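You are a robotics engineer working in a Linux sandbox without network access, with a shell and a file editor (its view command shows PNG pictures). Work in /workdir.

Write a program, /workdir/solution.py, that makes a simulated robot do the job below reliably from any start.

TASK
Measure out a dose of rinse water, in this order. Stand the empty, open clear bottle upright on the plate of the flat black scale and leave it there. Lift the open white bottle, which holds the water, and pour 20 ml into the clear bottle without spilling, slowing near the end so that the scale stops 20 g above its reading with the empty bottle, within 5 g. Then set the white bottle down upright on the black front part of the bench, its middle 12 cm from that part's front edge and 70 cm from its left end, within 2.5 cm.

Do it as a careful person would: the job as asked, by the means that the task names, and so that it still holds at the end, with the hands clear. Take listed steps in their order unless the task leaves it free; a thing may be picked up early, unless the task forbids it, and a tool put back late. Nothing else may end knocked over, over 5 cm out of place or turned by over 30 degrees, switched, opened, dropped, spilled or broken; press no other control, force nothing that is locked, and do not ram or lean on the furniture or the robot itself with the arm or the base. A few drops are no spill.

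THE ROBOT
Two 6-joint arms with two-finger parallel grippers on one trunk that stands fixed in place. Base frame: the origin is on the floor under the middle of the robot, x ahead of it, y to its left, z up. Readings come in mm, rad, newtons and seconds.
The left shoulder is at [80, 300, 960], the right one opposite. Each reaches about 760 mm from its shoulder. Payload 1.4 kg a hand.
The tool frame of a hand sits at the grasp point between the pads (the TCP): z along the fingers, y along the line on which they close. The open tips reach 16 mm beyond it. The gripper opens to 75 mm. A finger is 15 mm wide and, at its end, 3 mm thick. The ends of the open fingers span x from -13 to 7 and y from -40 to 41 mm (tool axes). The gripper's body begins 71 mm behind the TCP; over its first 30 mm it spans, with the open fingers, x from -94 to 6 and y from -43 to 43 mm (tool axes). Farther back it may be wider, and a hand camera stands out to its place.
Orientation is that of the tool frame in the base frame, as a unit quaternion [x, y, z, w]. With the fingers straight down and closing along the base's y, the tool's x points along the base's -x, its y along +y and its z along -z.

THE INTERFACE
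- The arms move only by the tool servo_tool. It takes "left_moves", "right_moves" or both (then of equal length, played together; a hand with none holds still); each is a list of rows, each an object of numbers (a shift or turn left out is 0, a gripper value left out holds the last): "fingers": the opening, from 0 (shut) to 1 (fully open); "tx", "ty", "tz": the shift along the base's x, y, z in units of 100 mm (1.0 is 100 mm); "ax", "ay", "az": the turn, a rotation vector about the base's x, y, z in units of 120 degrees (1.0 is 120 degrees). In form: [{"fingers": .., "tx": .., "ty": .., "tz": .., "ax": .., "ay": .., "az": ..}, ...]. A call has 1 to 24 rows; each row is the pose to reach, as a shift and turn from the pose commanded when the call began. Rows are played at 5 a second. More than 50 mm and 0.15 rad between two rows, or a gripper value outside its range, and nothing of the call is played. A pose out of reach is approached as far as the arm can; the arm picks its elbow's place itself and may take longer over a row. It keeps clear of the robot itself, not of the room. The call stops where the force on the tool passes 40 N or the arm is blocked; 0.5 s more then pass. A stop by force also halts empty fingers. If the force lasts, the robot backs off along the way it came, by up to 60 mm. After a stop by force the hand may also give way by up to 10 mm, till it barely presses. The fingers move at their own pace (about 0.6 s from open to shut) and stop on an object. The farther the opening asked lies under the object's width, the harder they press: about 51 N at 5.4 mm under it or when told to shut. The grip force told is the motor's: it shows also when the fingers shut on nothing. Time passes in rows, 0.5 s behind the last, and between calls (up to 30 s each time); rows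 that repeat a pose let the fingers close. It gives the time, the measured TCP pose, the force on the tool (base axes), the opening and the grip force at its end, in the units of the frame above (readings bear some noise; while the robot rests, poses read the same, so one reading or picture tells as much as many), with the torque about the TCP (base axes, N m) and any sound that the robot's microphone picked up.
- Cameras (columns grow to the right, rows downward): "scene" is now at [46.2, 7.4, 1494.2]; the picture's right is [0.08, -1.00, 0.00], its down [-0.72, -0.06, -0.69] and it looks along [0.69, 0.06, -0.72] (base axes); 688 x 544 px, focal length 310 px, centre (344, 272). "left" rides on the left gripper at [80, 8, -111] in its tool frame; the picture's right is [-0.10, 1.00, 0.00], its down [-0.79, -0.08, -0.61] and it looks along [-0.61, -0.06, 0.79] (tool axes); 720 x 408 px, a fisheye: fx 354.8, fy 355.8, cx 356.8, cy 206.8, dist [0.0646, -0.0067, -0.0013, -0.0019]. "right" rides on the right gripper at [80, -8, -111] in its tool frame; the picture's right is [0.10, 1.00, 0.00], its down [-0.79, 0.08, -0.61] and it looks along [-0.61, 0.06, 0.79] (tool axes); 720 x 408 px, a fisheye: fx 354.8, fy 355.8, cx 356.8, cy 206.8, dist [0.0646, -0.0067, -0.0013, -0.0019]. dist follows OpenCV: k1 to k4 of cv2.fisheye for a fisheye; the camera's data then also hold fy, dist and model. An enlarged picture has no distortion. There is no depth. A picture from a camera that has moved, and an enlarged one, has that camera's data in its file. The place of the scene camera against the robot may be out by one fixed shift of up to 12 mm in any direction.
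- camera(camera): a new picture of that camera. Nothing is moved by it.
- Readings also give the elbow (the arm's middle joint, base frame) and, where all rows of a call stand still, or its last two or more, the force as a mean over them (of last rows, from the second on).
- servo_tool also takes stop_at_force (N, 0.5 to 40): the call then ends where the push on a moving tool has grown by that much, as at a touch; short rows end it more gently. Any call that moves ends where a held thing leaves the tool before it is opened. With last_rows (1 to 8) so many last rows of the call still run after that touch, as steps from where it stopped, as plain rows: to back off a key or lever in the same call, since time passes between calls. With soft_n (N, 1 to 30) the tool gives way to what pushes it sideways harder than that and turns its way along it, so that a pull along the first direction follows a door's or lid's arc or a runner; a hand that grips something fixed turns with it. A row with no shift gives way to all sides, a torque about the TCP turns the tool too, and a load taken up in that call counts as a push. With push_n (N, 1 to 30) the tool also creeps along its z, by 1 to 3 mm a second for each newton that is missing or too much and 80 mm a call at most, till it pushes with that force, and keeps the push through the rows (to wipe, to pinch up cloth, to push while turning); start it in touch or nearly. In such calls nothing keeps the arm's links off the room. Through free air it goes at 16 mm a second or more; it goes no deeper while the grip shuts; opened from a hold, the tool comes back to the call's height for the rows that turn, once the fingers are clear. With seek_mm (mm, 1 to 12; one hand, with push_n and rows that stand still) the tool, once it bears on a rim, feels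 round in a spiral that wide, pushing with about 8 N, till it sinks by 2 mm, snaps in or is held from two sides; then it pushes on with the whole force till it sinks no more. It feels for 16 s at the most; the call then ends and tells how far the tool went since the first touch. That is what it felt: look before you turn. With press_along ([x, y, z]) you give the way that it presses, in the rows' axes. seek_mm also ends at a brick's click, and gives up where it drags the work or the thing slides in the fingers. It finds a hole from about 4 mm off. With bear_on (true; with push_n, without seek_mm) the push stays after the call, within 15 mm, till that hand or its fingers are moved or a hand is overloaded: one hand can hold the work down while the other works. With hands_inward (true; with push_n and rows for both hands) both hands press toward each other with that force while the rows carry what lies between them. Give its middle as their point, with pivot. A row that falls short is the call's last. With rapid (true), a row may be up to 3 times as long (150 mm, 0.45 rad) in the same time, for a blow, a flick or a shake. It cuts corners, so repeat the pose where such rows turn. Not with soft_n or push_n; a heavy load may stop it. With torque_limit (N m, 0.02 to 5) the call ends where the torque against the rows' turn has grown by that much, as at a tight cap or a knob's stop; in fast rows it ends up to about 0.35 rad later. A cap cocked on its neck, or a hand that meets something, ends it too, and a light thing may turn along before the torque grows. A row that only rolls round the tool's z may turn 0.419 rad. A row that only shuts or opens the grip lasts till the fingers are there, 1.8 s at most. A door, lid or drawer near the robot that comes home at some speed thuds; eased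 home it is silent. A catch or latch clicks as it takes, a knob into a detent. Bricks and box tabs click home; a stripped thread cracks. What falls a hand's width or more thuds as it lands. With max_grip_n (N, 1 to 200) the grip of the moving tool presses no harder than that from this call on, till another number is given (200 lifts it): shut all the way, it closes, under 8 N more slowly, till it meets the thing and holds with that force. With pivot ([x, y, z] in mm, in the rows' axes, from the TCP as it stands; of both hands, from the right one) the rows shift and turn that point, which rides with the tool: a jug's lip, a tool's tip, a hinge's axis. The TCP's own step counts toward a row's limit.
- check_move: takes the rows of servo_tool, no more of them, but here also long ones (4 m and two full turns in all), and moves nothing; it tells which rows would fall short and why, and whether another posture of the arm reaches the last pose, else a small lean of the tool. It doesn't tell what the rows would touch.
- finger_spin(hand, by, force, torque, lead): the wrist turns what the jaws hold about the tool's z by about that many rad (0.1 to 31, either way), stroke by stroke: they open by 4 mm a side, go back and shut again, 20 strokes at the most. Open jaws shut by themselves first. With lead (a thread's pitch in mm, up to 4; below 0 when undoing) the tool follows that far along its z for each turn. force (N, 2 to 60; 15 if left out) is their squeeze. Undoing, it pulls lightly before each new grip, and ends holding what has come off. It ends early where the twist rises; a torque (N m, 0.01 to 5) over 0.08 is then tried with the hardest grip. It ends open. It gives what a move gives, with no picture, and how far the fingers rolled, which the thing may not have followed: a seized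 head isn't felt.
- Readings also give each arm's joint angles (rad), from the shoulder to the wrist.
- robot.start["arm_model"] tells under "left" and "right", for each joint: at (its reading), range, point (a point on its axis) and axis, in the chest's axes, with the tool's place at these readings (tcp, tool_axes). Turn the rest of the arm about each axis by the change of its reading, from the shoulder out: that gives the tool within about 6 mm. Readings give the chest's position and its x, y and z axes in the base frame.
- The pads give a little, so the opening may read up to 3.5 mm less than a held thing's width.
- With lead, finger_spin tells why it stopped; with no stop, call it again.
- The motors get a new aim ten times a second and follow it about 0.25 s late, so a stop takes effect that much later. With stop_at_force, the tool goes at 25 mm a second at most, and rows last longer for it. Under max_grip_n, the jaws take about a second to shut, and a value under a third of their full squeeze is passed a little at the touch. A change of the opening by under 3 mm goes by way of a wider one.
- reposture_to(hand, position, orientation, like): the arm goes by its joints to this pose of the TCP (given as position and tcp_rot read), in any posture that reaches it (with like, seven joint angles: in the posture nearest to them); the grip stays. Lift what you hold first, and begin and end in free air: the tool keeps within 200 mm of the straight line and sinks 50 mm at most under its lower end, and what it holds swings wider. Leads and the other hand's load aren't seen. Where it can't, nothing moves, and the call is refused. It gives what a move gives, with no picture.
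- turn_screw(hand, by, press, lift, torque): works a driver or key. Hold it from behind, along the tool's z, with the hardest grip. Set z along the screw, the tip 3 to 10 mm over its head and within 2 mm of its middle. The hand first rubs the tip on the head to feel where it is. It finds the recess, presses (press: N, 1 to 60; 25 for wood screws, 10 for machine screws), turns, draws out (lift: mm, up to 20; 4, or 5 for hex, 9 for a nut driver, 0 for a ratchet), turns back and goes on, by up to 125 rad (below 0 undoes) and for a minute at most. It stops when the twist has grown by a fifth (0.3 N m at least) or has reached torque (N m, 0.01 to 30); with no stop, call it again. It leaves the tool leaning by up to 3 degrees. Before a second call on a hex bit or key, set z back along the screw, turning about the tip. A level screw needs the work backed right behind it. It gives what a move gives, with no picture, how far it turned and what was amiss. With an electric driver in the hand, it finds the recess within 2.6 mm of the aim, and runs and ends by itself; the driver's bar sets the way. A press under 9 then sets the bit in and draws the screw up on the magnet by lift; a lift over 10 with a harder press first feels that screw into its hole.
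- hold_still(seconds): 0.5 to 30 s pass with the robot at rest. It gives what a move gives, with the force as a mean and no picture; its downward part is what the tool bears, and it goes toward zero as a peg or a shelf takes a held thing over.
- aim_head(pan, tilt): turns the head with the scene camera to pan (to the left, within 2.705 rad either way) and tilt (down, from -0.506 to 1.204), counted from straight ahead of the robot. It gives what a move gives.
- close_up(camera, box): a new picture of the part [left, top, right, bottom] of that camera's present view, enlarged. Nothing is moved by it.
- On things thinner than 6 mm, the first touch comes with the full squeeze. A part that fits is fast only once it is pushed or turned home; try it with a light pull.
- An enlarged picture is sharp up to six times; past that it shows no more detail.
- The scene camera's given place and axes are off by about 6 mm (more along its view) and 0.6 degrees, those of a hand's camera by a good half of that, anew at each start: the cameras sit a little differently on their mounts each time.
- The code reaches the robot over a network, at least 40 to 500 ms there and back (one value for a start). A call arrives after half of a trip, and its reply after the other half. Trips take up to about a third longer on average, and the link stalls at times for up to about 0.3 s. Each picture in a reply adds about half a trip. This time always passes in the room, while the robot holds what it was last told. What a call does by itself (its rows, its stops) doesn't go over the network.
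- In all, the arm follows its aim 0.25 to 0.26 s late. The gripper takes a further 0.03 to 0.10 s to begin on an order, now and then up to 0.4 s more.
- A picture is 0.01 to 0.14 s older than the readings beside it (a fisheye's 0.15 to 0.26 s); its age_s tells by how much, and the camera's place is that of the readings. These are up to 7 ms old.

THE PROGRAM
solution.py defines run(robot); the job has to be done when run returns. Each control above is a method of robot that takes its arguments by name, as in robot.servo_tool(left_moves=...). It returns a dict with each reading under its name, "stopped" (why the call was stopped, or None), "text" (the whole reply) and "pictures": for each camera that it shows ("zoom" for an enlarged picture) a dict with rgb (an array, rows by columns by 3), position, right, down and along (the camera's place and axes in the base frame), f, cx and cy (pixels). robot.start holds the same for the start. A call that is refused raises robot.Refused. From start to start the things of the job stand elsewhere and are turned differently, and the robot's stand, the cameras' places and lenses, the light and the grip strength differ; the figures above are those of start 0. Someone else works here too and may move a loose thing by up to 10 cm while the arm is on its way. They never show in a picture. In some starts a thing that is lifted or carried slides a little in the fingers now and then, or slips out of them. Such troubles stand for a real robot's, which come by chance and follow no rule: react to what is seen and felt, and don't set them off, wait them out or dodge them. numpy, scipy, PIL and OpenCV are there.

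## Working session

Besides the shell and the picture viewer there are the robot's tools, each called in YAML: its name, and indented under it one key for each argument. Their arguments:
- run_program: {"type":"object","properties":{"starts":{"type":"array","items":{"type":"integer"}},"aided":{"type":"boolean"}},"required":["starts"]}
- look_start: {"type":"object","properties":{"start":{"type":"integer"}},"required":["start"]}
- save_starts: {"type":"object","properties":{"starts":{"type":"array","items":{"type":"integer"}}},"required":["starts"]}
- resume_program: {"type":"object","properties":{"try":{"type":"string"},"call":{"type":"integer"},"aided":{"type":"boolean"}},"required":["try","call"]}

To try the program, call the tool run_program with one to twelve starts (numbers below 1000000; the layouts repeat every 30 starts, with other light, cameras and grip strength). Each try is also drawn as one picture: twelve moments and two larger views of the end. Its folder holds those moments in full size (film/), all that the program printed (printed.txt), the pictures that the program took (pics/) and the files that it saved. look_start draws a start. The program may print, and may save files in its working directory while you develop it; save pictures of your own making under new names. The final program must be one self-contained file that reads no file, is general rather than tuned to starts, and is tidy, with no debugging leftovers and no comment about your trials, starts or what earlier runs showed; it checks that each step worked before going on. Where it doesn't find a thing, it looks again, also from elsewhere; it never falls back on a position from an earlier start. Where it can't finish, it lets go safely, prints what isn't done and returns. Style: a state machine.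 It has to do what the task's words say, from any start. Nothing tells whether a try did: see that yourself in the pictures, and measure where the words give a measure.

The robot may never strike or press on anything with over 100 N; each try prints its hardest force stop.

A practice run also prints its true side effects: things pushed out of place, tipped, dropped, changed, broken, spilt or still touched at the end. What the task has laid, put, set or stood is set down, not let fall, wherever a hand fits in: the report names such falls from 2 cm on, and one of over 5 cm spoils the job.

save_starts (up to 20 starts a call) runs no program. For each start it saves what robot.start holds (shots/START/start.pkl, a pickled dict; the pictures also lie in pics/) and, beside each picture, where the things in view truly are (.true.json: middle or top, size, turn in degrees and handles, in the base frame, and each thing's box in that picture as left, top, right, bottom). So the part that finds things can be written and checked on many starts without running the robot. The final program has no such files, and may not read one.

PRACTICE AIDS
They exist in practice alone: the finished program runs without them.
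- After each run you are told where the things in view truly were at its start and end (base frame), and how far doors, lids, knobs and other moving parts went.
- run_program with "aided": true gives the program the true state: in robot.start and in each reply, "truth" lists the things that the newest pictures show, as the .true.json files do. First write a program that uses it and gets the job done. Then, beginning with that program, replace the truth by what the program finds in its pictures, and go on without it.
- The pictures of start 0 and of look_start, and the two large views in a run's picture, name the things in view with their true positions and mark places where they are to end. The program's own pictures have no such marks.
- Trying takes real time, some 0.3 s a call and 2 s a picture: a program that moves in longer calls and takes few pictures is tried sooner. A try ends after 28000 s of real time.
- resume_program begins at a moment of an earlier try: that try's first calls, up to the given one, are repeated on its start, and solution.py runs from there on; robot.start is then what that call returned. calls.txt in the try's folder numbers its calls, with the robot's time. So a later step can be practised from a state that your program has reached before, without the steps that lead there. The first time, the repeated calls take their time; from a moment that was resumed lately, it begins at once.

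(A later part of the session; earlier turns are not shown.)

```bash
cd /workdir && cat src/d_things.py
```

```text
# ---------------------------------------------------------------- the things of the job

class Scale:
    """The scale, known by its display."""

    def __init__(self, link):
        self.link = link
        self.centre, self.yaw = None, 0.0

    def find(self, picture):
        found = find_display(picture, (550, 0), (280, 420), 1.0)
        if found is None:
            raise Setback("the scale is not to be seen")
        self.centre, self.yaw = found

    def spot(self):
        """The place on the plate for the clear bottle."""
        return self.centre + 80 * heading(self.yaw) - 15 * heading(self.yaw + 90)

    def read(self):
        for _ in range(3):
            picture = self.link.close_up("scene", self.centre, 70)
            found = find_display(picture, self.centre, (55, 70), 0.5)
            if found is not None:
                self.centre, self.yaw = found
                grams = read_display(picture, *found)
                if grams is not None:
                    return grams
        raise Setback("the scale's display cannot be read")

    def read_at_rest(self):
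        """The mean of three readings in a row that agree."""
        readings = []
        for _ in range(10):
            self.link.wait(0.5)
            readings = [*readings[-2:], self.read()]
            if len(readings) == 3 and np.ptp(readings) <= 2:
                return float(np.mean(readings))
        raise Setback("the scale does not come to rest")


class Bottle:
    """A bottle together with the arm that handles it."""

    LOOKS = ((160, 55, 10), (110, 25, 5), (62, 0, 0))  # mm short of the grip, mm higher, degrees steeper

    def __init__(self, link, name, shape, side, grip_height, pitch, short, squeeze, weight):
        self.link, self.name, self.shape, self.arm = link, name, shape, link.arms[side]
        self.grip_height, self.pitch, self.short = grip_height, pitch, short
        self.squeeze, self.weight = squeeze, weight
        self.foot = None  # where it stands, or stood last, by the head's camera
        self.offset = np.zeros(3)  # from there to where it stands by its arm's readings
        self.held = False
        self.foot_in_hand = self.axes_at_grip = None

    def look_for(self, middle, spread, other=None):
        """Its foot as the head's camera sees it, up to about twice the spread from a place, or None."""
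        box = np.array([(x, y, z) for x in (-2, 2) for y in (-2, 2) for z in (0, 1)]) * (spread, spread, self.shape.height)
        picture = self.link.close_up("scene", middle + box, 45)
        if other is not None:
            picture.hide(other.foot + np.outer((10, other.shape.height - 30), UP), other.shape.radius + 4)
        foot, _, quality = self.shape.fit(picture, middle, UP, across_floor(picture, middle, spread, 1.2 * spread), 4, 1)
        return foot if quality > 0.5 else None

    def confirm(self):
        """Check with the head's camera that it still stands where it stood."""
        foot = self.look_for(self.foot, 12)
        if foot is None:
            raise Setback(f"the {self.name} is no longer where it was")
        self.foot = foot

    def sight(self, spread):
        """Find it with the hand's camera. As it stands upright, it also tells how the hand truly leans."""
        picture = self.link.look(self.arm.side)
        place, axes = self.arm.pose()
        hide_gripper(picture, place, axes)
        expected = self.foot + self.offset
        freedoms = [*across_floor(picture, expected, spread, spread), slide(min(spread / 2, 8) * UP),
                    *leaning(picture, min(spread / 5, 4), place - 80 * axes[:, 2])]
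        foot, up, quality = self.shape.fit(picture, expected, UP, freedoms, 3, 0.5)
        if quality < 0.55:
            raise Setback(f"the {self.arm.side} hand does not see the {self.name} where it should be")
        upright = turn(np.cross(up, UP))
        self.arm.correct(upright)
        self.offset = place + upright @ (foot - place) - self.foot

    def grip_pose(self, short, higher=0, steeper=0):
        """A pose on the way to the grip, pitched more where the wrist cannot bend far enough."""
        foot = self.foot + self.offset
        azimuth = bearing(foot - self.arm.base)
        place = foot + (self.grip_height + higher) * UP - short * heading(azimuth)
        for more in range(0, 22, 2):
            axes = hand_axes(azimuth, self.pitch + steeper + more)
            if self.arm.reaches(place, axes):
                return place, axes
        raise Setback(f"the {self.name} is out of reach")

    def advance(self, short):
        """Go on toward the grip without working the wrist, whose play would throw the fingers sideways."""
        place, axes = self.arm.pose()
        foot = self.foot + self.offset
        azimuth = bearing(foot - self.arm.base)
        axes = turn(UP * np.radians(azimuth - bearing(place - self.arm.base))) @ axes
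        self.arm.move(foot + self.grip_height * UP - short * heading(azimuth), axes, speed=50)

    def off_centre(self):
        """Look again, and tell how far it stands aside of the fingers' way."""
        before = self.offset
        self.sight(8)
        if np.linalg.norm(self.offset - before) > 15:
            raise Setback(f"the {self.name} has moved")
        place = self.arm.pose()[0]
        return abs((self.foot + self.offset - place) @ heading(bearing(place - self.arm.base) + 90))

    def approach(self):
        """Bring the open fingers round it, looking again and again on the way."""
        arm = self.arm
        arm.travel(*self.grip_pose(*self.LOOKS[0]))
        place, axes = arm.pose()
        arm.slip -= axes.T @ find_fingers(self.link.look(arm.side), place, axes)
        self.confirm()
        self.sight(20)
        for look in self.LOOKS[1:]:
            arm.move(*self.grip_pose(*look), speed=80)
            self.off_centre()
        for _ in range(4):
            self.advance(28)
            if self.off_centre() < 2:
                break
        self.advance(self.short)

    def pick_up(self):
        self.approach()
        self.held = True
        self.arm.grip(0.0, max_grip_n=self.squeeze)
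        place, axes = self.arm.pose()
        foot = self.foot + self.offset
        foot -= axes[:, 1] * (axes[:, 1] @ (foot + self.grip_height * UP - place))
        self.foot_in_hand, self.axes_at_grip = axes.T @ (foot - place), axes
        self.arm.weight_at = self.in_hand(60)
        self.check_hold()
        self.arm.follow([(place + height * UP, axes) for height in range(4)], weight=self.weight)
        self.arm.move(place + 45 * UP, axes, speed=60)
        self.check_hold()

    def in_hand(self, height):
        """A point on its axis, in tool axes."""
        return self.foot_in_hand + height * self.axes_at_grip.T @ UP

    def in_fingers(self):
        return -7 < self.arm.reading("gripper_width") - 2 * self.shape.radius < 2

    def check_hold(self):
        if not self.in_fingers():
            raise Setback(f"the {self.name} is not in the fingers")

    def upright(self, azimuth):
        """The tool axes that hold it upright with the fingers pointing along an azimuth."""
        return turn(UP * np.radians(azimuth - bearing(self.axes_at_grip[:, 2]))) @ self.axes_at_grip

    def landing_pose(self, spot, azimuth):
        axes = self.upright(azimuth)
        return spot + self.offset - axes @ self.foot_in_hand, axes

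    def carry_over(self, spot, azimuth):
        place, axes = self.landing_pose(spot, azimuth)
        self.arm.settle(place + 27 * UP, axes, within=4, speed=100)
        self.check_hold()

    def set_down(self, spot, azimuth):
        """Set it down from over a spot, let go and draw the fingers back."""
        self.arm.touch_down(*self.landing_pose(spot, azimuth))
        place, axes = self.arm.pose()
        self.foot, self.offset = spot, place + axes @ self.foot_in_hand - spot
        self.let_go()
        self.arm.move(place - 50 * heading(azimuth) + 25 * UP, turn(0.1 * heading(azimuth + 90)) @ axes, speed=50)

    def let_go(self):
        self.arm.grip(1.0)
        self.held, self.arm.weight = False, 0.0

    def put_back(self):
        """Stand it where it was picked up, or just open the fingers if it is no longer in them."""
        if self.in_fingers():
            azimuth = bearing(self.axes_at_grip[:, 2])
            self.carry_over(self.foot, azimuth)
            self.set_down(self.foot, azimuth)
        else:
            self.let_go()


class Spout:
    """The white bottle's lip, led over the clear bottle's mouth while the left hand's camera watches both."""

    AXIS = 38  # the azimuth that the bottle is tilted about
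    LIP_RADIUS = 11.0
    VIEWS = (-35, -57)  # the azimuths that the left hand looks along
    # For each tilt: how many mm the lip is short of the mouth's middle, and how many over it.
    # A trickle clings to the neck and falls behind the lip, so the lip ends low and past the middle.
    TILTS = (0, 30, 55, 62, 68, 72, 75, 78)
    SHORT = (120, 70, 32, 9, 5, 2, -0.5, -2)
    OVER = (30, 35, 20, 24, 17, 13, 10.5, 9.5)

    def __init__(self, link, clear, white):
        self.link, self.clear, self.white = link, clear, white
        self.view = self.VIEWS[0]
        self.target = None  # the clear bottle's mouth by the right arm's readings
        self.tilt, self.raised = 0.0, 0.0

    def watch(self, view):
        """Bring the left hand's camera level with the clear bottle's mouth and find the bottle from there."""
        clear, self.view = self.clear, view
        mouth = clear.foot + clear.offset + clear.shape.height * UP
        pose = mouth - 145 * heading(view) - 15 * UP, hand_axes(view, 41)
        if np.linalg.norm(clear.arm.pose()[0] - pose[0]) > 200:
            clear.arm.travel(*pose)
        else:
            clear.arm.move(*pose)
        clear.sight(14)

    def pose(self, tilt):
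        """The right hand's pose for a tilt. The hand also goes round the bottle, to stay within its reach."""
        white, toward = self.white, heading(self.AXIS + 90)
        lean = turn(-np.radians(tilt) * heading(self.AXIS))
        azimuth = np.interp(tilt, (0, 30, 55, 67), (bearing(self.target - white.arm.base) - 6, *(self.AXIS + np.array([3, 19, 27]))))
        axes = lean @ white.upright(azimuth)
        lip = self.target - np.interp(tilt, self.TILTS, self.SHORT) * toward + (np.interp(tilt, self.TILTS, self.OVER) + self.raised) * UP
        return lip - self.LIP_RADIUS * lean @ toward - axes @ white.in_hand(white.shape.height), axes

    def mouth(self, place, axes):
        return place + axes @ self.white.in_hand(self.white.shape.height)

    def bring(self):
        """Carry the white bottle, upright, to the side of the clear one."""
        self.target = self.clear.foot + self.white.offset + self.clear.shape.height * UP
        self.white.arm.move(*self.pose(0), speed=100)
        self.white.check_hold()

    def tilt_to(self, tilt, degrees_a_row=3.0):
        rows = max(2, int(abs(tilt - self.tilt) / degrees_a_row) + 1)
        tilts, self.tilt = np.linspace(self.tilt, tilt, rows + 1)[1:], tilt
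        try:
            self.white.arm.follow([self.pose(t) for t in tilts])
        except Setback:
            up = self.white.arm.pose()[1] @ self.white.axes_at_grip.T @ UP
            self.tilt = float(np.degrees(np.arccos(np.clip(up[2], -1, 1))))
            raise
        self.white.check_hold()

    def cut(self):
        """Tilt back to stop the flow. The joints' play lets the lip slip forward then, so it is also drawn back."""
        self.target = self.target - 5 * heading(self.AXIS + 90) + 3 * UP
        self.tilt_to(63)

    def steady(self):
        """Correct until the readings have the lip where it should be."""
        for _ in range(2):
            miss = self.mouth(*self.white.arm.pose()) - self.mouth(*self.pose(self.tilt))
            if np.linalg.norm(miss * [1, 1, 0.7]) < 2.0:
                break
            self.tilt_to(self.tilt)

    def glance(self, spread):
        """What one picture tells of the white mouth's true place: the directions it can judge, and the error in them."""
        clear = self.clear
        foot = clear.foot + clear.offset
        mouth = foot + clear.shape.height * UP
        place, axes = self.white.arm.pose()
        up = axes @ self.white.axes_at_grip.T @ UP
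        expected = mouth + self.mouth(place, axes) - self.target
        picture = self.link.close_up("left", [mouth - 20 * UP, expected], 22 + 1.5 * spread)
        ray = unit(expected - picture.origin)
        side = unit(np.cross(UP, ray))
        found, _, quality = clear.shape.fit(picture, foot, UP, [slide(1.5 * side), slide(1.5 * UP)], 1.0, 0.3)
        if quality < 0.25:
            raise Setback("the clear bottle's mouth is not where it was")
        freedoms = [*(slide(spread * a) for a in np.eye(3)), *(swing(picture, a, 3, expected) for a in (side, unit(np.cross(side, up))))]
        ring, _, quality = WHITE_MOUTH.fit(picture, expected, up, freedoms, 1.5, 0.3)
        if quality < 0.6:
            raise Setback("the white bottle's mouth is not to be seen")
        judged = np.eye(3) - np.outer(ray, ray)
        return judged, judged @ (ring - expected - (found - foot))

    def measure(self, spread):
        """Find the white mouth's true place from both views, and aim anew."""
        first = self.glance(spread)
        self.watch(sum(self.VIEWS) - self.view)
        second = self.glance(spread)
        self.target = self.target - np.linalg.solve(first[0] + second[0] + 0.002 * np.eye(3), first[1] + second[1])

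    def track(self):
        """Follow a slow drift of the lip from one view. False where it has jumped instead."""
        error = self.glance(5)[1]
        if np.linalg.norm(error) > 3.0:
            return False
        self.target = self.target - error
        return True
```

```bash
cd /workdir && cat src/e_job.py dev/x_log.py
```

```text
# ---------------------------------------------------------------- the job

class State(Enum):
    SURVEY = auto()
    FETCH_CLEAR = auto()
    PLACE_CLEAR = auto()
    TARE = auto()
    FETCH_WHITE = auto()
    BRING = auto()
    AIM = auto()
    POUR = auto()
    WEIGH = auto()
    PLACE_WHITE = auto()
    RECOVER = auto()
    DONE = auto()


class Job:
    """The state machine: each state is the method of its name, and returns the next state."""

    MAX_SETBACKS = 7
    HEAD_POSES = ((0.0, 0.9), (0.2, 0.75), (-0.2, 0.75), (0.0, 1.05))
    LOADED = 15  # grams from which something stands on the plate
    SAFE_TILT, LAST_TILT = 72.0, 92.0  # degrees at which no water runs yet, and beyond which none is tried for
    GRAMS_A_DEGREE = 12.0
    FLOW_SECONDS = 5.0  # at a fixed tilt the flow dies down within about this time

    def __init__(self, robot):
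        self.link = Link(robot)
        self.scale = Scale(self.link)
        self.clear = Bottle(self.link, "clear bottle", CLEAR_BOTTLE, "left", grip_height=110, pitch=35, short=0, squeeze=20, weight=0.37)
        self.white = Bottle(self.link, "white bottle", WHITE_BOTTLE, "right", grip_height=76, pitch=18, short=4, squeeze=35, weight=2.85)
        self.spout = Spout(self.link, self.clear, self.white)
        self.goal = self.empty = None
        self.poured, self.dosed = 0.0, False
        self.flow_tilt = self.SAFE_TILT
        self.setbacks = 0

    def run(self):
        state = State.SURVEY
        while state is not State.DONE:
            try:
                state = getattr(self, state.name.lower())()
            except (Setback, Failure) as problem:
                print(f"{state.name}: {problem}")
                self.setbacks += 1
                if isinstance(problem, Failure) or self.setbacks > self.MAX_SETBACKS:
                    return self.give_up()
                state = State.RECOVER
        print(f"Poured {self.poured:.0f} g; the white bottle stands {self.off_goal():.0f} mm from its goal.")

    def off_goal(self):
        return np.linalg.norm(self.white.foot - self.goal)

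    def survey(self):
        """Look at everything with the hands out of the way, and decide what is left to do."""
        for arm in self.link.arms.values():
            arm.park()
        for turns_left, (pan, tilt) in zip(range(len(self.HEAD_POSES))[::-1], self.HEAD_POSES):
            self.link.call("aim_head", pan=pan, tilt=tilt)
            try:
                loaded = self.find_things()
                break
            except Setback:
                if not turns_left:
                    raise
        if not loaded or np.linalg.norm(self.clear.foot - self.scale.spot()) > 45:
            return State.FETCH_CLEAR
        if not self.dosed:
            return State.TARE
        self.poured = self.scale.read_at_rest() - self.empty
        if self.off_goal() > 15:
            self.check_progress("the white bottle stands off its goal")
            return State.FETCH_WHITE
        return State.DONE

    def check_progress(self, problem):
        print(problem)
        self.setbacks += 1
        if self.setbacks > self.MAX_SETBACKS:
            raise Failure(problem)

    def find_things(self):
        """Find the goal, the scale and both bottles; tell whether the clear one is on the plate."""
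        picture = self.link.look("scene")
        self.goal = find_goal(picture)
        if self.goal is None:
            raise Setback("the bench's edges are not to be seen")
        self.scale.find(picture)
        loaded = self.scale.read() >= self.LOADED
        beside = self.scale.spot() * [1, 1, 0] + BENCH_Z * UP
        right, left = [beside + (0, y, 0) for y in (-180, -330)], [beside + (0, y, 0) for y in (210, 360)]
        # The two outlines are much alike, so the bottle that is found first is hidden from the other's search.
        if loaded:
            self.search(self.clear, [self.scale.spot()], 35)
            self.search(self.white, right, 85, self.clear)
        else:
            self.search(self.white, right, 85)
            self.search(self.clear, left, 85, self.white)
        return loaded

    def search(self, bottle, middles, spread, other=None):
        for middle in middles:
            foot = bottle.look_for(middle, spread, other)
            if foot is not None:
                bottle.foot = foot
                return
        raise Setback(f"the {bottle.name} is not to be seen")

    def fetch_clear(self):
        self.clear.pick_up()
        return State.PLACE_CLEAR

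    def place_clear(self):
        for _ in range(3):
            self.scale.read()
            spot = self.scale.spot()
            self.clear.carry_over(spot, Spout.VIEWS[0])
            self.scale.read()
            if np.linalg.norm(self.scale.spot() - spot) < 10:
                self.clear.set_down(spot, Spout.VIEWS[0])
                return State.TARE
        raise Setback("the scale does not stay in its place")

    def tare(self):
        """Check that the clear bottle stands on the plate, and note the reading with it empty."""
        self.spout.watch(Spout.VIEWS[0])
        grams = self.scale.read_at_rest()
        if grams < self.LOADED:
            raise Setback("the clear bottle does not weigh on the scale")
        if self.empty is None:
            self.empty = grams
        return State.FETCH_WHITE

    def fetch_white(self):
        self.white.pick_up()
        return State.PLACE_WHITE if self.dosed else State.BRING

    def bring(self):
        """Bring the white bottle's mouth, half tilted, into the left camera's view, well clear of the other bottle."""
        self.clear.confirm()
        self.spout.watch(self.spout.view)
        self.spout.bring()
        self.spout.tilt_to(55)
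        self.spout.measure(10)
        return State.AIM

    def aim(self):
        """Tilt it as far as no water runs, with its lip over the clear bottle's mouth."""
        for tilt in (63, 68, self.SAFE_TILT):
            self.spout.tilt_to(tilt, 2.0)
            if tilt == self.SAFE_TILT or not self.spout.track():
                self.spout.measure(6)
        return State.POUR

    def pour(self):
        """Tilt on in small steps, each only when the flow would die down short of the dose, and then cut it."""
        spout, history = self.spout, []
        spout.tilt_to(max(spout.tilt, self.flow_tilt - 1.5), 1.0)
        spout.steady()
        stepped = self.link.readings["clock"]
        while True:
            self.poured = self.scale.read() - self.empty
            now = self.link.readings["clock"]
            history = [*(h for h in history[:-1] if h[0] > now - 3.5), *history[-1:], (now, self.poured)]
            rate = max(0.0, np.polyfit(*np.transpose(history), 1)[0]) if len(history) > 1 else 0.0
            if self.poured + 0.8 * rate >= DOSE:
                break
            missing = DOSE + 2 - self.poured - rate * self.FLOW_SECONDS
            if missing < 1 or (self.poured > 2 and now - stepped < 2.5):
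                self.link.wait(0.5)
                continue
            if spout.tilt >= self.LAST_TILT:
                raise Failure("the scale shows too little water, however far the bottle is tilted")
            spout.tilt_to(spout.tilt + np.clip(missing / self.GRAMS_A_DEGREE, 0.2, 0.5))
            stepped = self.link.readings["clock"]
            spout.steady()
            if self.poured < DOSE / 2 and rate < 0.7 and not spout.track():
                break
        self.flow_tilt = spout.tilt
        spout.cut()
        return State.WEIGH

    def weigh(self):
        """Let the scale come to rest, and either pour on or right the bottle."""
        at_cut, self.poured = self.poured, self.scale.read_at_rest() - self.empty
        if self.poured < DOSE - 2.5:
            self.check_progress("the pour was cut short")
            if at_cut > self.poured + 5:  # the bottles have touched
                self.spout.raised += 2
            return State.AIM
        self.dosed = True
        self.spout.tilt_to(0)
        return State.PLACE_WHITE

    def place_white(self):
        azimuth = bearing(self.goal - self.white.arm.base)
        self.white.carry_over(self.goal, azimuth)
        self.white.set_down(self.goal, azimuth)
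        return State.SURVEY

    def recover(self):
        """Right the white bottle and empty both hands."""
        if self.spout.tilt > 0 and self.white.in_fingers():
            self.spout.tilt_to(0)
        self.spout.tilt = 0.0
        for bottle in (self.white, self.clear):
            if bottle.held:
                bottle.put_back()
        return State.SURVEY

    def give_up(self):
        try:
            self.recover()
            for arm in self.link.arms.values():
                arm.park()
        except Setback as problem:
            print(f"The hands could not be cleared: {problem}")
        steps = ["stand the clear bottle on the scale"] * (self.empty is None) + ["pour the dose"] * (not self.dosed)
        print("Not done:", ", ".join([*steps, "set the white bottle down at its goal"]))


def run(robot):
    Job(robot).run()


# ---- dev: logging only, the truth is printed but never steers
import pickle, time, sys, traceback
np.set_printoptions(precision=1,suppress=True,linewidth=200)
NAMES={'left':'clear spray bottle','right':'alcohol refill bottle'}
class Logged:
    def __init__(s,robot):
        s.r=robot; s.start=robot.start; s.Refused=robot.Refused; s.T={}; s.tag=''; s.n=0; s.clock=0; s.note('start',{},robot.start,0)
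    def note(s,name,k,r,dt):
        for t in r.get('truth',[]):
            o=s.T.get(t['name']); s.T[t['name']]=t
            if o and 'centre' in t and np.linalg.norm(np.array(o['centre'])-t['centre'])>8 and not any(b.held and NAMES[b.arm.side]==t['name'] for b in (JOB[0].clear,JOB[0].white)) and 'bottle' in t['name']+' ' or o and t['name']=='parcel scale' and np.linalg.norm(np.array(o['centre'])-t['centre'])>5:
                print('   ## TRUE MOVE',t['name'],o['centre'],t['centre'],t.get('tilt'))
        s.clock=r.get('clock',s.clock)
        d={a:v for a,v in r.items() if a not in('pictures','text','truth')}
        d['truth']={t['name']:t for t in r.get('truth',[]) if 'bottle' in t['name'] or 'scale' in t['name'] or 'bench' in t['name']}
        d['pics']={c:{**p,'rgb':cv2.imencode('.png',np.ascontiguousarray(p['rgb'][:,:,::-1]),[cv2.IMWRITE_PNG_COMPRESSION,1])[1].tobytes()} for c,p in r.get('pictures',{}).items()}
        f=sys._getframe(); st=[]
        while f:
            if f.f_code.co_name not in('f','note','call','close_up','look','send','follow'): st.append(f.f_code.co_name)
            if f.f_code.co_name=='run': break
            f=f.f_back
        arms={h:dict(skew=a.skew,slip=a.slip,bias=a.bias,aim=a.aim) for h,a in JOB[0].link.arms.items()} if JOB else {}
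        with open('log.pkl','ab') as f: pickle.dump(dict(name=name,args=k,reply=d,dt=dt,tag=st[0],stack=st,arms=arms),f)
        odd=[(a,v) for a,v in r.items() if a not in s.start and v!='' and not any(w in a for w in('joints allow','mean force','truth','text'))]
        if r.get('stopped') or odd: print('   !!',s.n,name,r.get('stopped'),odd)
        s.n+=1
    def __getattr__(s,name):
        def f(**k):
            t=time.time(); r=getattr(s.r,name)(**k); s.note(name,k,r,time.time()-t); return r
        return f
JOB=[]; LOG=[]
def say(*a): print(f'{LOG[0].clock:6.1f} #{LOG[0].n-1:3d}',*a)
def tfoot(side):
    t=LOG[0].T.get(NAMES[side]); return np.array([*t['centre'][:2],t['foot_top_z'][0]]) if t else np.full(3,np.nan)
def ttilt(side): return LOG[0].T.get(NAMES[side],{}).get('tilt')
def after(cls,name,show):
    old=getattr(cls,name)
    def f(s,*a,**k):
        r=old(s,*a,**k)
        try: show(s,r,*a,**k)
        except Exception as e: print('show',name,repr(e))
        return r
    setattr(cls,name,f)
Q=[]
after(Shape,'fit',lambda s,r,*a:Q.append(round(r[2],2)))
def q():
    r=list(Q); Q.clear(); return r
def skew(a): return np.degrees(Rotation.from_matrix(a.skew).as_rotvec())
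def truelip():
    t=LOG[0].T.get(NAMES['right']); J=JOB[0]
    if not t: return ''
    u=J.white.arm.pose()[1]@J.white.axes_at_grip.T@UP; hz=unit(u*[1,1,0]); tl=np.radians(t['tilt'])
    lip=np.array(t['centre'])+75*(hz*np.sin(tl)+UP*np.cos(tl))+11*(hz*np.cos(tl)-UP*np.sin(tl))-tfoot('left')-180*UP
    return f"tilt {J.spout.tilt:.1f} read {np.degrees(np.arccos(u[2])):.1f} true {t['tilt']} lip {np.array([lip@heading(128),lip@heading(38),lip[2]])}"
after(Bottle,'look_for',lambda s,r,m,sp,o=None:say('  look_for',s.name,sp,q(),None if r is None else r-tfoot(s.arm.side)))
after(Bottle,'sight',lambda s,r,sp:say('  sight',s.name,sp,q(),'arm-true',s.foot+s.offset-tfoot(s.arm.side),'skew',skew(s.arm),'slip',s.arm.slip,'tilt',ttilt(s.arm.side)))
after(Bottle,'off_centre',lambda s,r:say('    off centre %.1f'%r))
after(Bottle,'approach',lambda s,r:say('  approached; true foot',tfoot(s.arm.side),ttilt(s.arm.side),'was',s.was))
after(Bottle,'confirm',lambda s,r:setattr(s,'was',tfoot(s.arm.side)))
after(Bottle,'pick_up',lambda s,r:say('  picked',s.name,s.arm.reading('gripper_width'),s.arm.reading('grasp_force')))
after(Bottle,'set_down',lambda s,r,*a:say('  set',s.name,'offset',s.offset))
after(Scale,'read',lambda s,r:say('  grams',r,truelip() if JOB[0].spout.tilt>0 else ''))
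after(Spout,'glance',lambda s,r,sp:say('  glance',q(),'err',np.array([r[1]@heading(128),r[1]@heading(38),r[1][2]]),truelip()))
after(Job,'find_things',lambda s,r:say('  goal err',s.goal-(np.array(LOG[0].T['repair bench']['top'])+[-330,-100,0]) if LOG[0].T else s.goal,'display',s.scale.centre,s.scale.yaw))
def _td(self,place,axes,old=Arm.touch_down):
    fol=self.follow; lags=[]
    def f(poses,**k): fol(poses,**k); lags.append(self.pose()[0][2]-poses[-1][0][2])
    self.follow=f
    try: old(self,place,axes)
    finally: del self.follow; say('  lags',np.array(lags),'landed at %.1f'%(self.pose()[0][2]-place[2]))
    if LOG[0].T: self.link.look(self.side); say('  before opening',tfoot(self.side),ttilt(self.side))
Arm.touch_down=_td
def _state(name):
    old=getattr(Job,name)
    def f(s):
        say(name.upper(),f'[{time.time()-T0[0]:.0f} s]')
        try: return old(s)
        except Setback: say('  qualities',q()); raise
    setattr(Job,name,f)
T0=[0]
for _s in State:
    if _s is not State.DONE: _state(_s.name.lower())
def run(robot):
    T0[0]=time.time(); JOB.clear(); LOG[:]=[Logged(robot)]
    try:
        JOB.append(Job(LOG[0])); JOB[0].run(); say('END',f'[{time.time()-T0[0]:.0f} s]')
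    except Exception: print(traceback.format_exc())
```

```bash
cd /workdir && cat src/b1_scale.py src/b2_fit.py src/b3_see.py
```

```text
# ---------------------------------------------------------------- the scale

def top_view(picture, image, middle, half, step, z, yaw=0.0):
    """The level z seen from above, far side up, and the place of each of its pixels."""
    ahead, aside = np.mgrid[half[0]:-half[0]:-step, half[1]:-half[1]:-step]
    places = [*middle[:2], z] + ahead[..., None] * heading(yaw) + aside[..., None] * heading(yaw + 90)
    return sample(image, picture.project(places)), places


def find_display(picture, middle, half, step):
    """The middle and the turn of the scale's display, a bright oblong on a dark plate, or None."""
    grey = picture.grey()
    view, places = top_view(picture, grey, middle, half, step, PLATE_Z)
    view[~picture.contains(picture.project(places))] = 0
    window = np.ones((int(40 / step) | 1,) * 2, np.uint8)
    bright, dark = cv2.dilate(view, window), cv2.erode(view, window)
    lit = ((view > (bright + dark) / 2) & (bright > 1.7 * dark + 30)).astype(np.uint8)
    best, found = 7.0, None
    for contour in cv2.findContours(lit, cv2.RETR_LIST, cv2.CHAIN_APPROX_NONE)[0]:
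        rim = places[contour[:, 0, 1], contour[:, 0, 0], :2].astype(np.float32)
        centre, size, angle = cv2.minAreaRect(rim)
        misfit = np.abs(np.sort(size) + step - DISPLAY_SIZE).max()
        filled = cv2.contourArea(cv2.convexHull(rim)) > 0.8 * size[0] * size[1]
        if misfit < best and filled:
            yaw = (angle + (90 if size[0] < size[1] else 180)) % 180 - 90
            patch = top_view(picture, grey, centre, (20, 42), 1.0, PLATE_Z, yaw)[0]
            frame = np.concatenate([patch[0], patch[-1], patch[:, 0], patch[:, -1]])
            if np.percentile(frame, 75) < 0.55 * np.median(patch[10:-10, 14:-14]):
                best, found = misfit, (np.array([*centre, PLATE_Z]), yaw)
    return found


def oval(y, wide, high):
    a = np.linspace(0, 2 * np.pi, 25)
    square = (np.abs(np.cos(a)) ** 2.4 + np.abs(np.sin(a)) ** 2.4) ** (1 / 2.4)
    return np.column_stack([wide * np.cos(a) / square, y + high * np.sin(a) / square])


SIX = [(3.4, -4.7), (2.3, -6.1), (0.3, -6.5), (-2.4, -5.2), (-3.6, -2), (-3.6, 2), (-2.6, 5.3), (0.2, 6.5),
       (2.9, 5.3), (3.8, 2.5), (2.9, -0.2), (0.4, -1.2), (-3.3, 0.6)]
FIGURES = [  # the strokes of 0 to 9, in mm from a figure's middle
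    [oval(0, 3.8, 6.5)],
    [[(-3.2, -3.6), (0.8, -6.3), (0.8, 6.3)], [(-3.2, 6.4), (4.2, 6.4)]],
    [[(-3.6, -3.9), (-2.6, -5.6), (0, -6.4), (2.7, -5.6), (3.6, -3.2), (2.6, -0.8), (-2.4, 3.6), (-3.9, 6.3), (4, 6.3)]],
    [[(-3.6, -4.1), (-2.5, -5.7), (0, -6.4), (2.6, -5.6), (3.5, -3.4), (2.5, -1.2), (-0.6, -0.3), (2.8, 0.6),
      (3.9, 3), (2.8, 5.5), (0, 6.4), (-2.8, 5.6), (-3.9, 3.8)]],
    [[(2.3, 6.4), (2.3, -6.3), (1.4, -6.3), (-4.5, 3.2), (4.6, 3.2)]],
    [[(3.4, -6.3), (-2.9, -6.3), (-3.3, -0.4), (0.3, -1.6), (3, -0.4), (4, 2.4), (3, 5.3), (0, 6.4), (-2.6, 5.7), (-3.8, 4.1)]],
    [SIX],
    [[(-3.9, -6.3), (3.9, -6.3), (0.4, -0.3), (-1.2, 6.4)]],
    [oval(-3.4, 3.5, 3.1), oval(3.1, 3.9, 3.4)],
    [-np.array(SIX)],
]


def read_display(picture, centre, yaw):
    """The grams that the display shows, or None where they cannot be made out."""
    step, pitch = 0.25, 12.1
    view = top_view(picture, picture.grey(), centre, np.array(DISPLAY_SIZE) / 2, step, PLATE_Z, yaw)[0]
    paper = float(np.percentile(view, 80))
    view = cv2.GaussianBlur(cv2.copyMakeBorder(view[3:, 3:-3], 11, 0, 23, 3, cv2.BORDER_CONSTANT, value=paper), None, 1.5)
    likeness = []
    for strokes in FIGURES:
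        figure = np.full((67, 47), 255, np.uint8)
        lines = [np.round((np.array(s) / step + (23, 33)) * 16).astype(np.int32) for s in strokes]
        cv2.polylines(figure, lines, False, 0, 10, cv2.LINE_AA, 4)
        figure = cv2.GaussianBlur(figure.astype(np.float32), None, 2.0)
        likeness.append(cv2.matchTemplate(view, figure, cv2.TM_CCOEFF_NORMED)[8:23].max(axis=0))
    likeness = np.array(likeness)
    for count in (3, 2, 1):
        middles = DISPLAY_SIZE[1] / 2 - 3.7 - pitch * count / 2 + pitch * np.arange(count)
        cells = np.array([likeness[:, max(0, c - 5):c + 6].max(axis=1) for c in (middles / step - 3).astype(int)])
        if cells.max(axis=1).min() > 0.75:
            return int("".join(map(str, cells.argmax(axis=1))))
    return None


# ---------------------------------------------------------------- fitting outlines
#
# An outline is an array of marks. Each mark is a point on an edge and the direction across
# that edge toward its brighter side. A freedom is a way in which the outline may lie off its
# expected place: a shift and a turn about the camera, each as large as is usual.

def edge_image(picture, blur):
    """The sharp part of the brightness slope, measured against the slopes nearby; nought where nothing is seen."""
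    seen = picture.seen
    smooth = cv2.GaussianBlur(picture.rgb[..., 1] * seen, None, blur) / (cv2.GaussianBlur(seen, None, blur) + 1e-4)
    slope = np.dstack([cv2.Sobel(smooth, -1, 1, 0), cv2.Sobel(smooth, -1, 0, 1)]) * (seen * blur / 8)[..., None]
    nearby = cv2.GaussianBlur((slope ** 2).sum(axis=2), None, 1.5 * blur)
    edges = (slope - cv2.GaussianBlur(slope, None, 2.5 * blur + 2)) * (1.3 * seen / np.sqrt(nearby + 4.0))[..., None]
    return np.pad(edges[1:-1, 1:-1], ((1, 1), (1, 1), (0, 0)))


def fit_outline(picture, outline, freedoms, coarse, fine):
    """The turn and shift that lay an outline best on the picture's edges, and how well (about 0 to 1).

    outline(eye) gives the marks as seen from eye. Many guesses are bred side by side while the
    picture's blur goes down from coarse to fine, both in mm at the outline."""
    random = np.random.default_rng(0)
    freedoms, eye = np.array(freedoms), picture.origin
    size = len(freedoms)

    def motions(guesses):
        twists = guesses @ freedoms
        rotations = turn(twists[:, 3:])
        return rotations, eye + np.einsum("nij,nj->ni", rotations, twists[:, :3] - eye)

    def pixels(guesses, points):
        rotations, shifts = motions(guesses)
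        return picture.project(points @ rotations.transpose(0, 2, 1) + shifts[:, None])

    def agreement(guesses):
        return np.maximum(np.einsum("nmk,mk->nm", sample(edges, pixels(guesses, points)), across), -0.3)

    def best_of(broods):
        flat = broods.reshape(-1, size)
        merits = (agreement(flat).mean(axis=1) - 0.008 * (flat ** 2).sum(axis=1)).reshape(broods.shape[:2])
        return broods[np.arange(len(broods)), merits.argmax(axis=1)][np.argsort(-merits.max(axis=1))]

    guesses = np.zeros((1, size))
    for stage, blur in enumerate(np.geomspace(coarse, fine, 5)):
        (rotation,), (shift,) = motions(guesses[:1])
        marks = outline(rotation.T @ (eye - shift))[::3 if stage == 0 else 1]
        points, at = marks[:, 0], pixels(guesses[:1], marks[:, 0])[0]
        across = unit(pixels(guesses[:1], points + 0.1 * marks[:, 1])[0] - at)
        blur = max(0.8, blur * picture.pixels_per_mm(points @ rotation.T + shift))
        edges = edge_image(picture, blur)
        effect = ((pixels(guesses[0] + 0.01 * np.eye(size), points) - at) * across).sum(axis=2) / (0.01 * blur)
        stride = np.linalg.cholesky(np.linalg.inv(effect @ effect.T / len(points) + np.eye(size))).T
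        if stage == 0:
            guesses = best_of(random.uniform(-2.2, 2.2, (60, int(np.clip(2 / np.linalg.det(stride), 10, 400)), size)))
        guesses = guesses[:(60, 24, 10, 4, 2)[stage]]
        for scatter in (0.8, 0.5, 0.3) if stage < 4 else np.geomspace(0.6, 0.05, 8):
            steps = random.normal(0, scatter, (len(guesses), size * (4 + 3 * stage), size)) @ stride
            steps[:, 0] = 0
            guesses = best_of(guesses[:, None] + steps)
    (rotation,), (shift,) = motions(guesses[:1])
    at = pixels(guesses[:1], points)[0]
    in_view = (picture.contains(at) * sample(picture.seen, at)).sum()
    return rotation, shift, float(agreement(guesses[:1]).sum() / max(in_view, 0.3 * len(points)))


def slide(shift):
    return np.concatenate([shift, np.zeros(3)])


def swing(picture, axis, degrees, pivot):
    rotation = axis * np.radians(degrees)
    return np.concatenate([np.cross(rotation, picture.origin - pivot), rotation])


def line_marks(start, end, brighter, count):
    points = np.linspace(start, end, 2 * count + 1)[1::2]
    return np.stack([points, np.broadcast_to(brighter, points.shape)], axis=1)


def around(radius, height, angle):
    return np.column_stack(np.broadcast_arrays(radius * np.cos(angle), radius * np.sin(angle), height))


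class Shape:
    """A round thing: its profile as (radius, height) and its bright rings as (inner, outer, height)."""

    def __init__(self, profile, rings, spacing=3.0):
        self.profile, self.rings, self.spacing = np.array(profile, float), rings, spacing
        self.height, self.radius = self.profile[-1, 1], self.profile[:, 0].max()

    def outline(self, foot, up, eye):
        """The marks of the thing's edges, seen from eye."""
        level = (eye - foot) @ up
        toward = eye - foot - level * up
        distance = np.linalg.norm(toward)

        def spread(low, high, length):
            return np.linspace(low, high, 2 * int(round(length / self.spacing)) + 1)[1::2]

        def grazing(radius, height, lean):
            return np.arccos(np.clip((radius + np.tan(lean) * (height - level)) / distance, -1, 1))

        def arc(radius, height, angle, brighter):
            points = around(radius, height, angle)
            across = unit(np.cross(points - (distance, 0, level), around(1, 0, angle + np.pi / 2)))
            return np.stack([points, across * np.sign((across * brighter).sum(axis=1, keepdims=True))], axis=1)

        steps = np.diff(self.profile, axis=0)
        leans = [-1.57, *np.arctan2(-steps[:, 0], steps[:, 1]), 1.57]
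        marks = []
        for corner, step, lean in zip(self.profile, steps, leans[1:]):
            radius, height = spread(corner, corner + step, np.linalg.norm(step)).T
            angle = grazing(radius, height, lean)
            side = np.stack([around(radius, height, angle), -around(np.cos(lean), np.sin(lean), angle)], axis=1)
            marks.append(side[np.abs(np.cos(angle)) < 0.95])
        for (radius, height), below, above in zip(self.profile, leans, leans[1:]):
            first, last = grazing(radius, height, below), grazing(radius, height, max(above, below))
            angle, lean = spread(first, last, radius * abs(last - first)), (below + above) / 2
            marks.append(arc(radius, height, angle, -around(np.cos(lean), np.sin(lean), angle)))
        for inner, outer, height in self.rings:
            for radius, sign in ((inner, 1), (outer, -1)):
                angle = spread(0, np.pi, 0.6 * np.pi * radius)
                marks.append(arc(radius, height, angle, around(sign, 0, angle)))
        marks = np.concatenate(marks)
        marks = np.concatenate([marks, marks * [1, -1, 1]]) @ [toward / distance, np.cross(up, toward / distance), up]
        marks[:, 0] += foot
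        return marks

    def fit(self, picture, foot, up, freedoms, coarse, fine):
        """The foot and the axis that fit the picture best, and how well."""
        rotation, shift, quality = fit_outline(picture, lambda eye: self.outline(foot, up, eye), freedoms, coarse, fine)
        return rotation @ foot + shift, rotation @ up, quality


# ---------------------------------------------------------------- seeing the things

CLEAR_BOTTLE = Shape([(30.2, 0.4), (33.2, 4.7), (33.2, 138.8), (31.5, 147.6), (25.5, 155.4), (12.3, 162.3), (12.3, 179.8)],
                     [(19.4, 24, 2.5), (29.1, 32.7, 4.8)])
WHITE_BOTTLE = Shape([(31.5, 0), (34.3, 3), (34.3, 104), (28.1, 121.6), (12.5, 133.8), (12.5, 150)], [])
WHITE_MOUTH = Shape([(0, 0)], [(11.2, 12.4, 0)], spacing=0.7)

# An open finger's outline as the hand's camera sees it, and the gripper's body, in tool axes.
FINGER = np.array([(-36, 37.5, -28.8), (-7.6, 37.5, 13), (6, 37.5, 16), (6, 41, 16), (6, 45, -6), (6, 62, -48), (6, 62, -59)])
GRIPPER_BODY = np.array([(6, -62, -59), (6, 62, -59), (6, 62, -110), (6, -62, -110)])


def across_floor(picture, foot, near_far, sideways):
    """The freedoms of a round thing on a level: toward the camera, and round it."""
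    reach = (foot - picture.origin) * [1, 1, 0]
    return [slide(near_far * unit(reach)), swing(picture, UP, np.degrees(sideways / np.linalg.norm(reach)), picture.origin)]


def leaning(picture, degrees, pivot):
    return [swing(picture, axis, degrees, pivot) for axis in np.eye(3)[:2]]


def find_goal(picture):
    """The goal on the black front part of the bench, measured from its front edge and left end, or None."""
    middle, left, ahead = np.array([400.0, 0.0, BENCH_Z]), heading(90), heading(0)
    corner, other = middle + BENCH_LENGTH / 2 * left, middle - BENCH_LENGTH / 2 * left
    marks = np.concatenate([line_marks(corner, other, -ahead, 90), line_marks(corner, corner + 260 * ahead, left, 45),
                            line_marks(other, other + 260 * ahead, -left, 45)])
    freedoms = [slide(70 * ahead), slide(90 * left), slide(8 * UP), swing(picture, UP, 3, middle), *leaning(picture, 0.6, picture.origin)]
    rotation, shift, quality = fit_outline(picture, lambda eye: marks, freedoms, 12, 2)
    goal = rotation @ (corner + GOAL_FROM_FRONT * ahead - GOAL_FROM_LEFT * left) + shift
    return picture.on_level(picture.project(goal), BENCH_Z) if quality > 0.7 else None


def find_fingers(picture, place, axes):
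    """How far the open fingers appear off their place in a picture of their camera; nought where they do not show."""
    marks = []
    for side in (1, -1):
        corners = place + FINGER * [1, side, 1] @ axes.T
        for start, end in zip(corners, corners[1:]):
            outward = side * unit(np.cross(end - start, start - picture.origin))
            marks.append(line_marks(start, end, outward, int(np.linalg.norm(end - start) / 2.2)))
    _, shift, quality = fit_outline(picture, lambda eye: np.concatenate(marks), [slide(4 * a) for a in axes.T], 2, 0.3)
    return shift if quality > 0.45 else np.zeros(3)


def hide_gripper(picture, place, axes):
    finger = np.vstack([FINGER, (-52, 37.5, -52)])
    for part in (finger, finger * [1, -1, 1], GRIPPER_BODY):
        picture.hide(place + part @ axes.T, 1.0)
```

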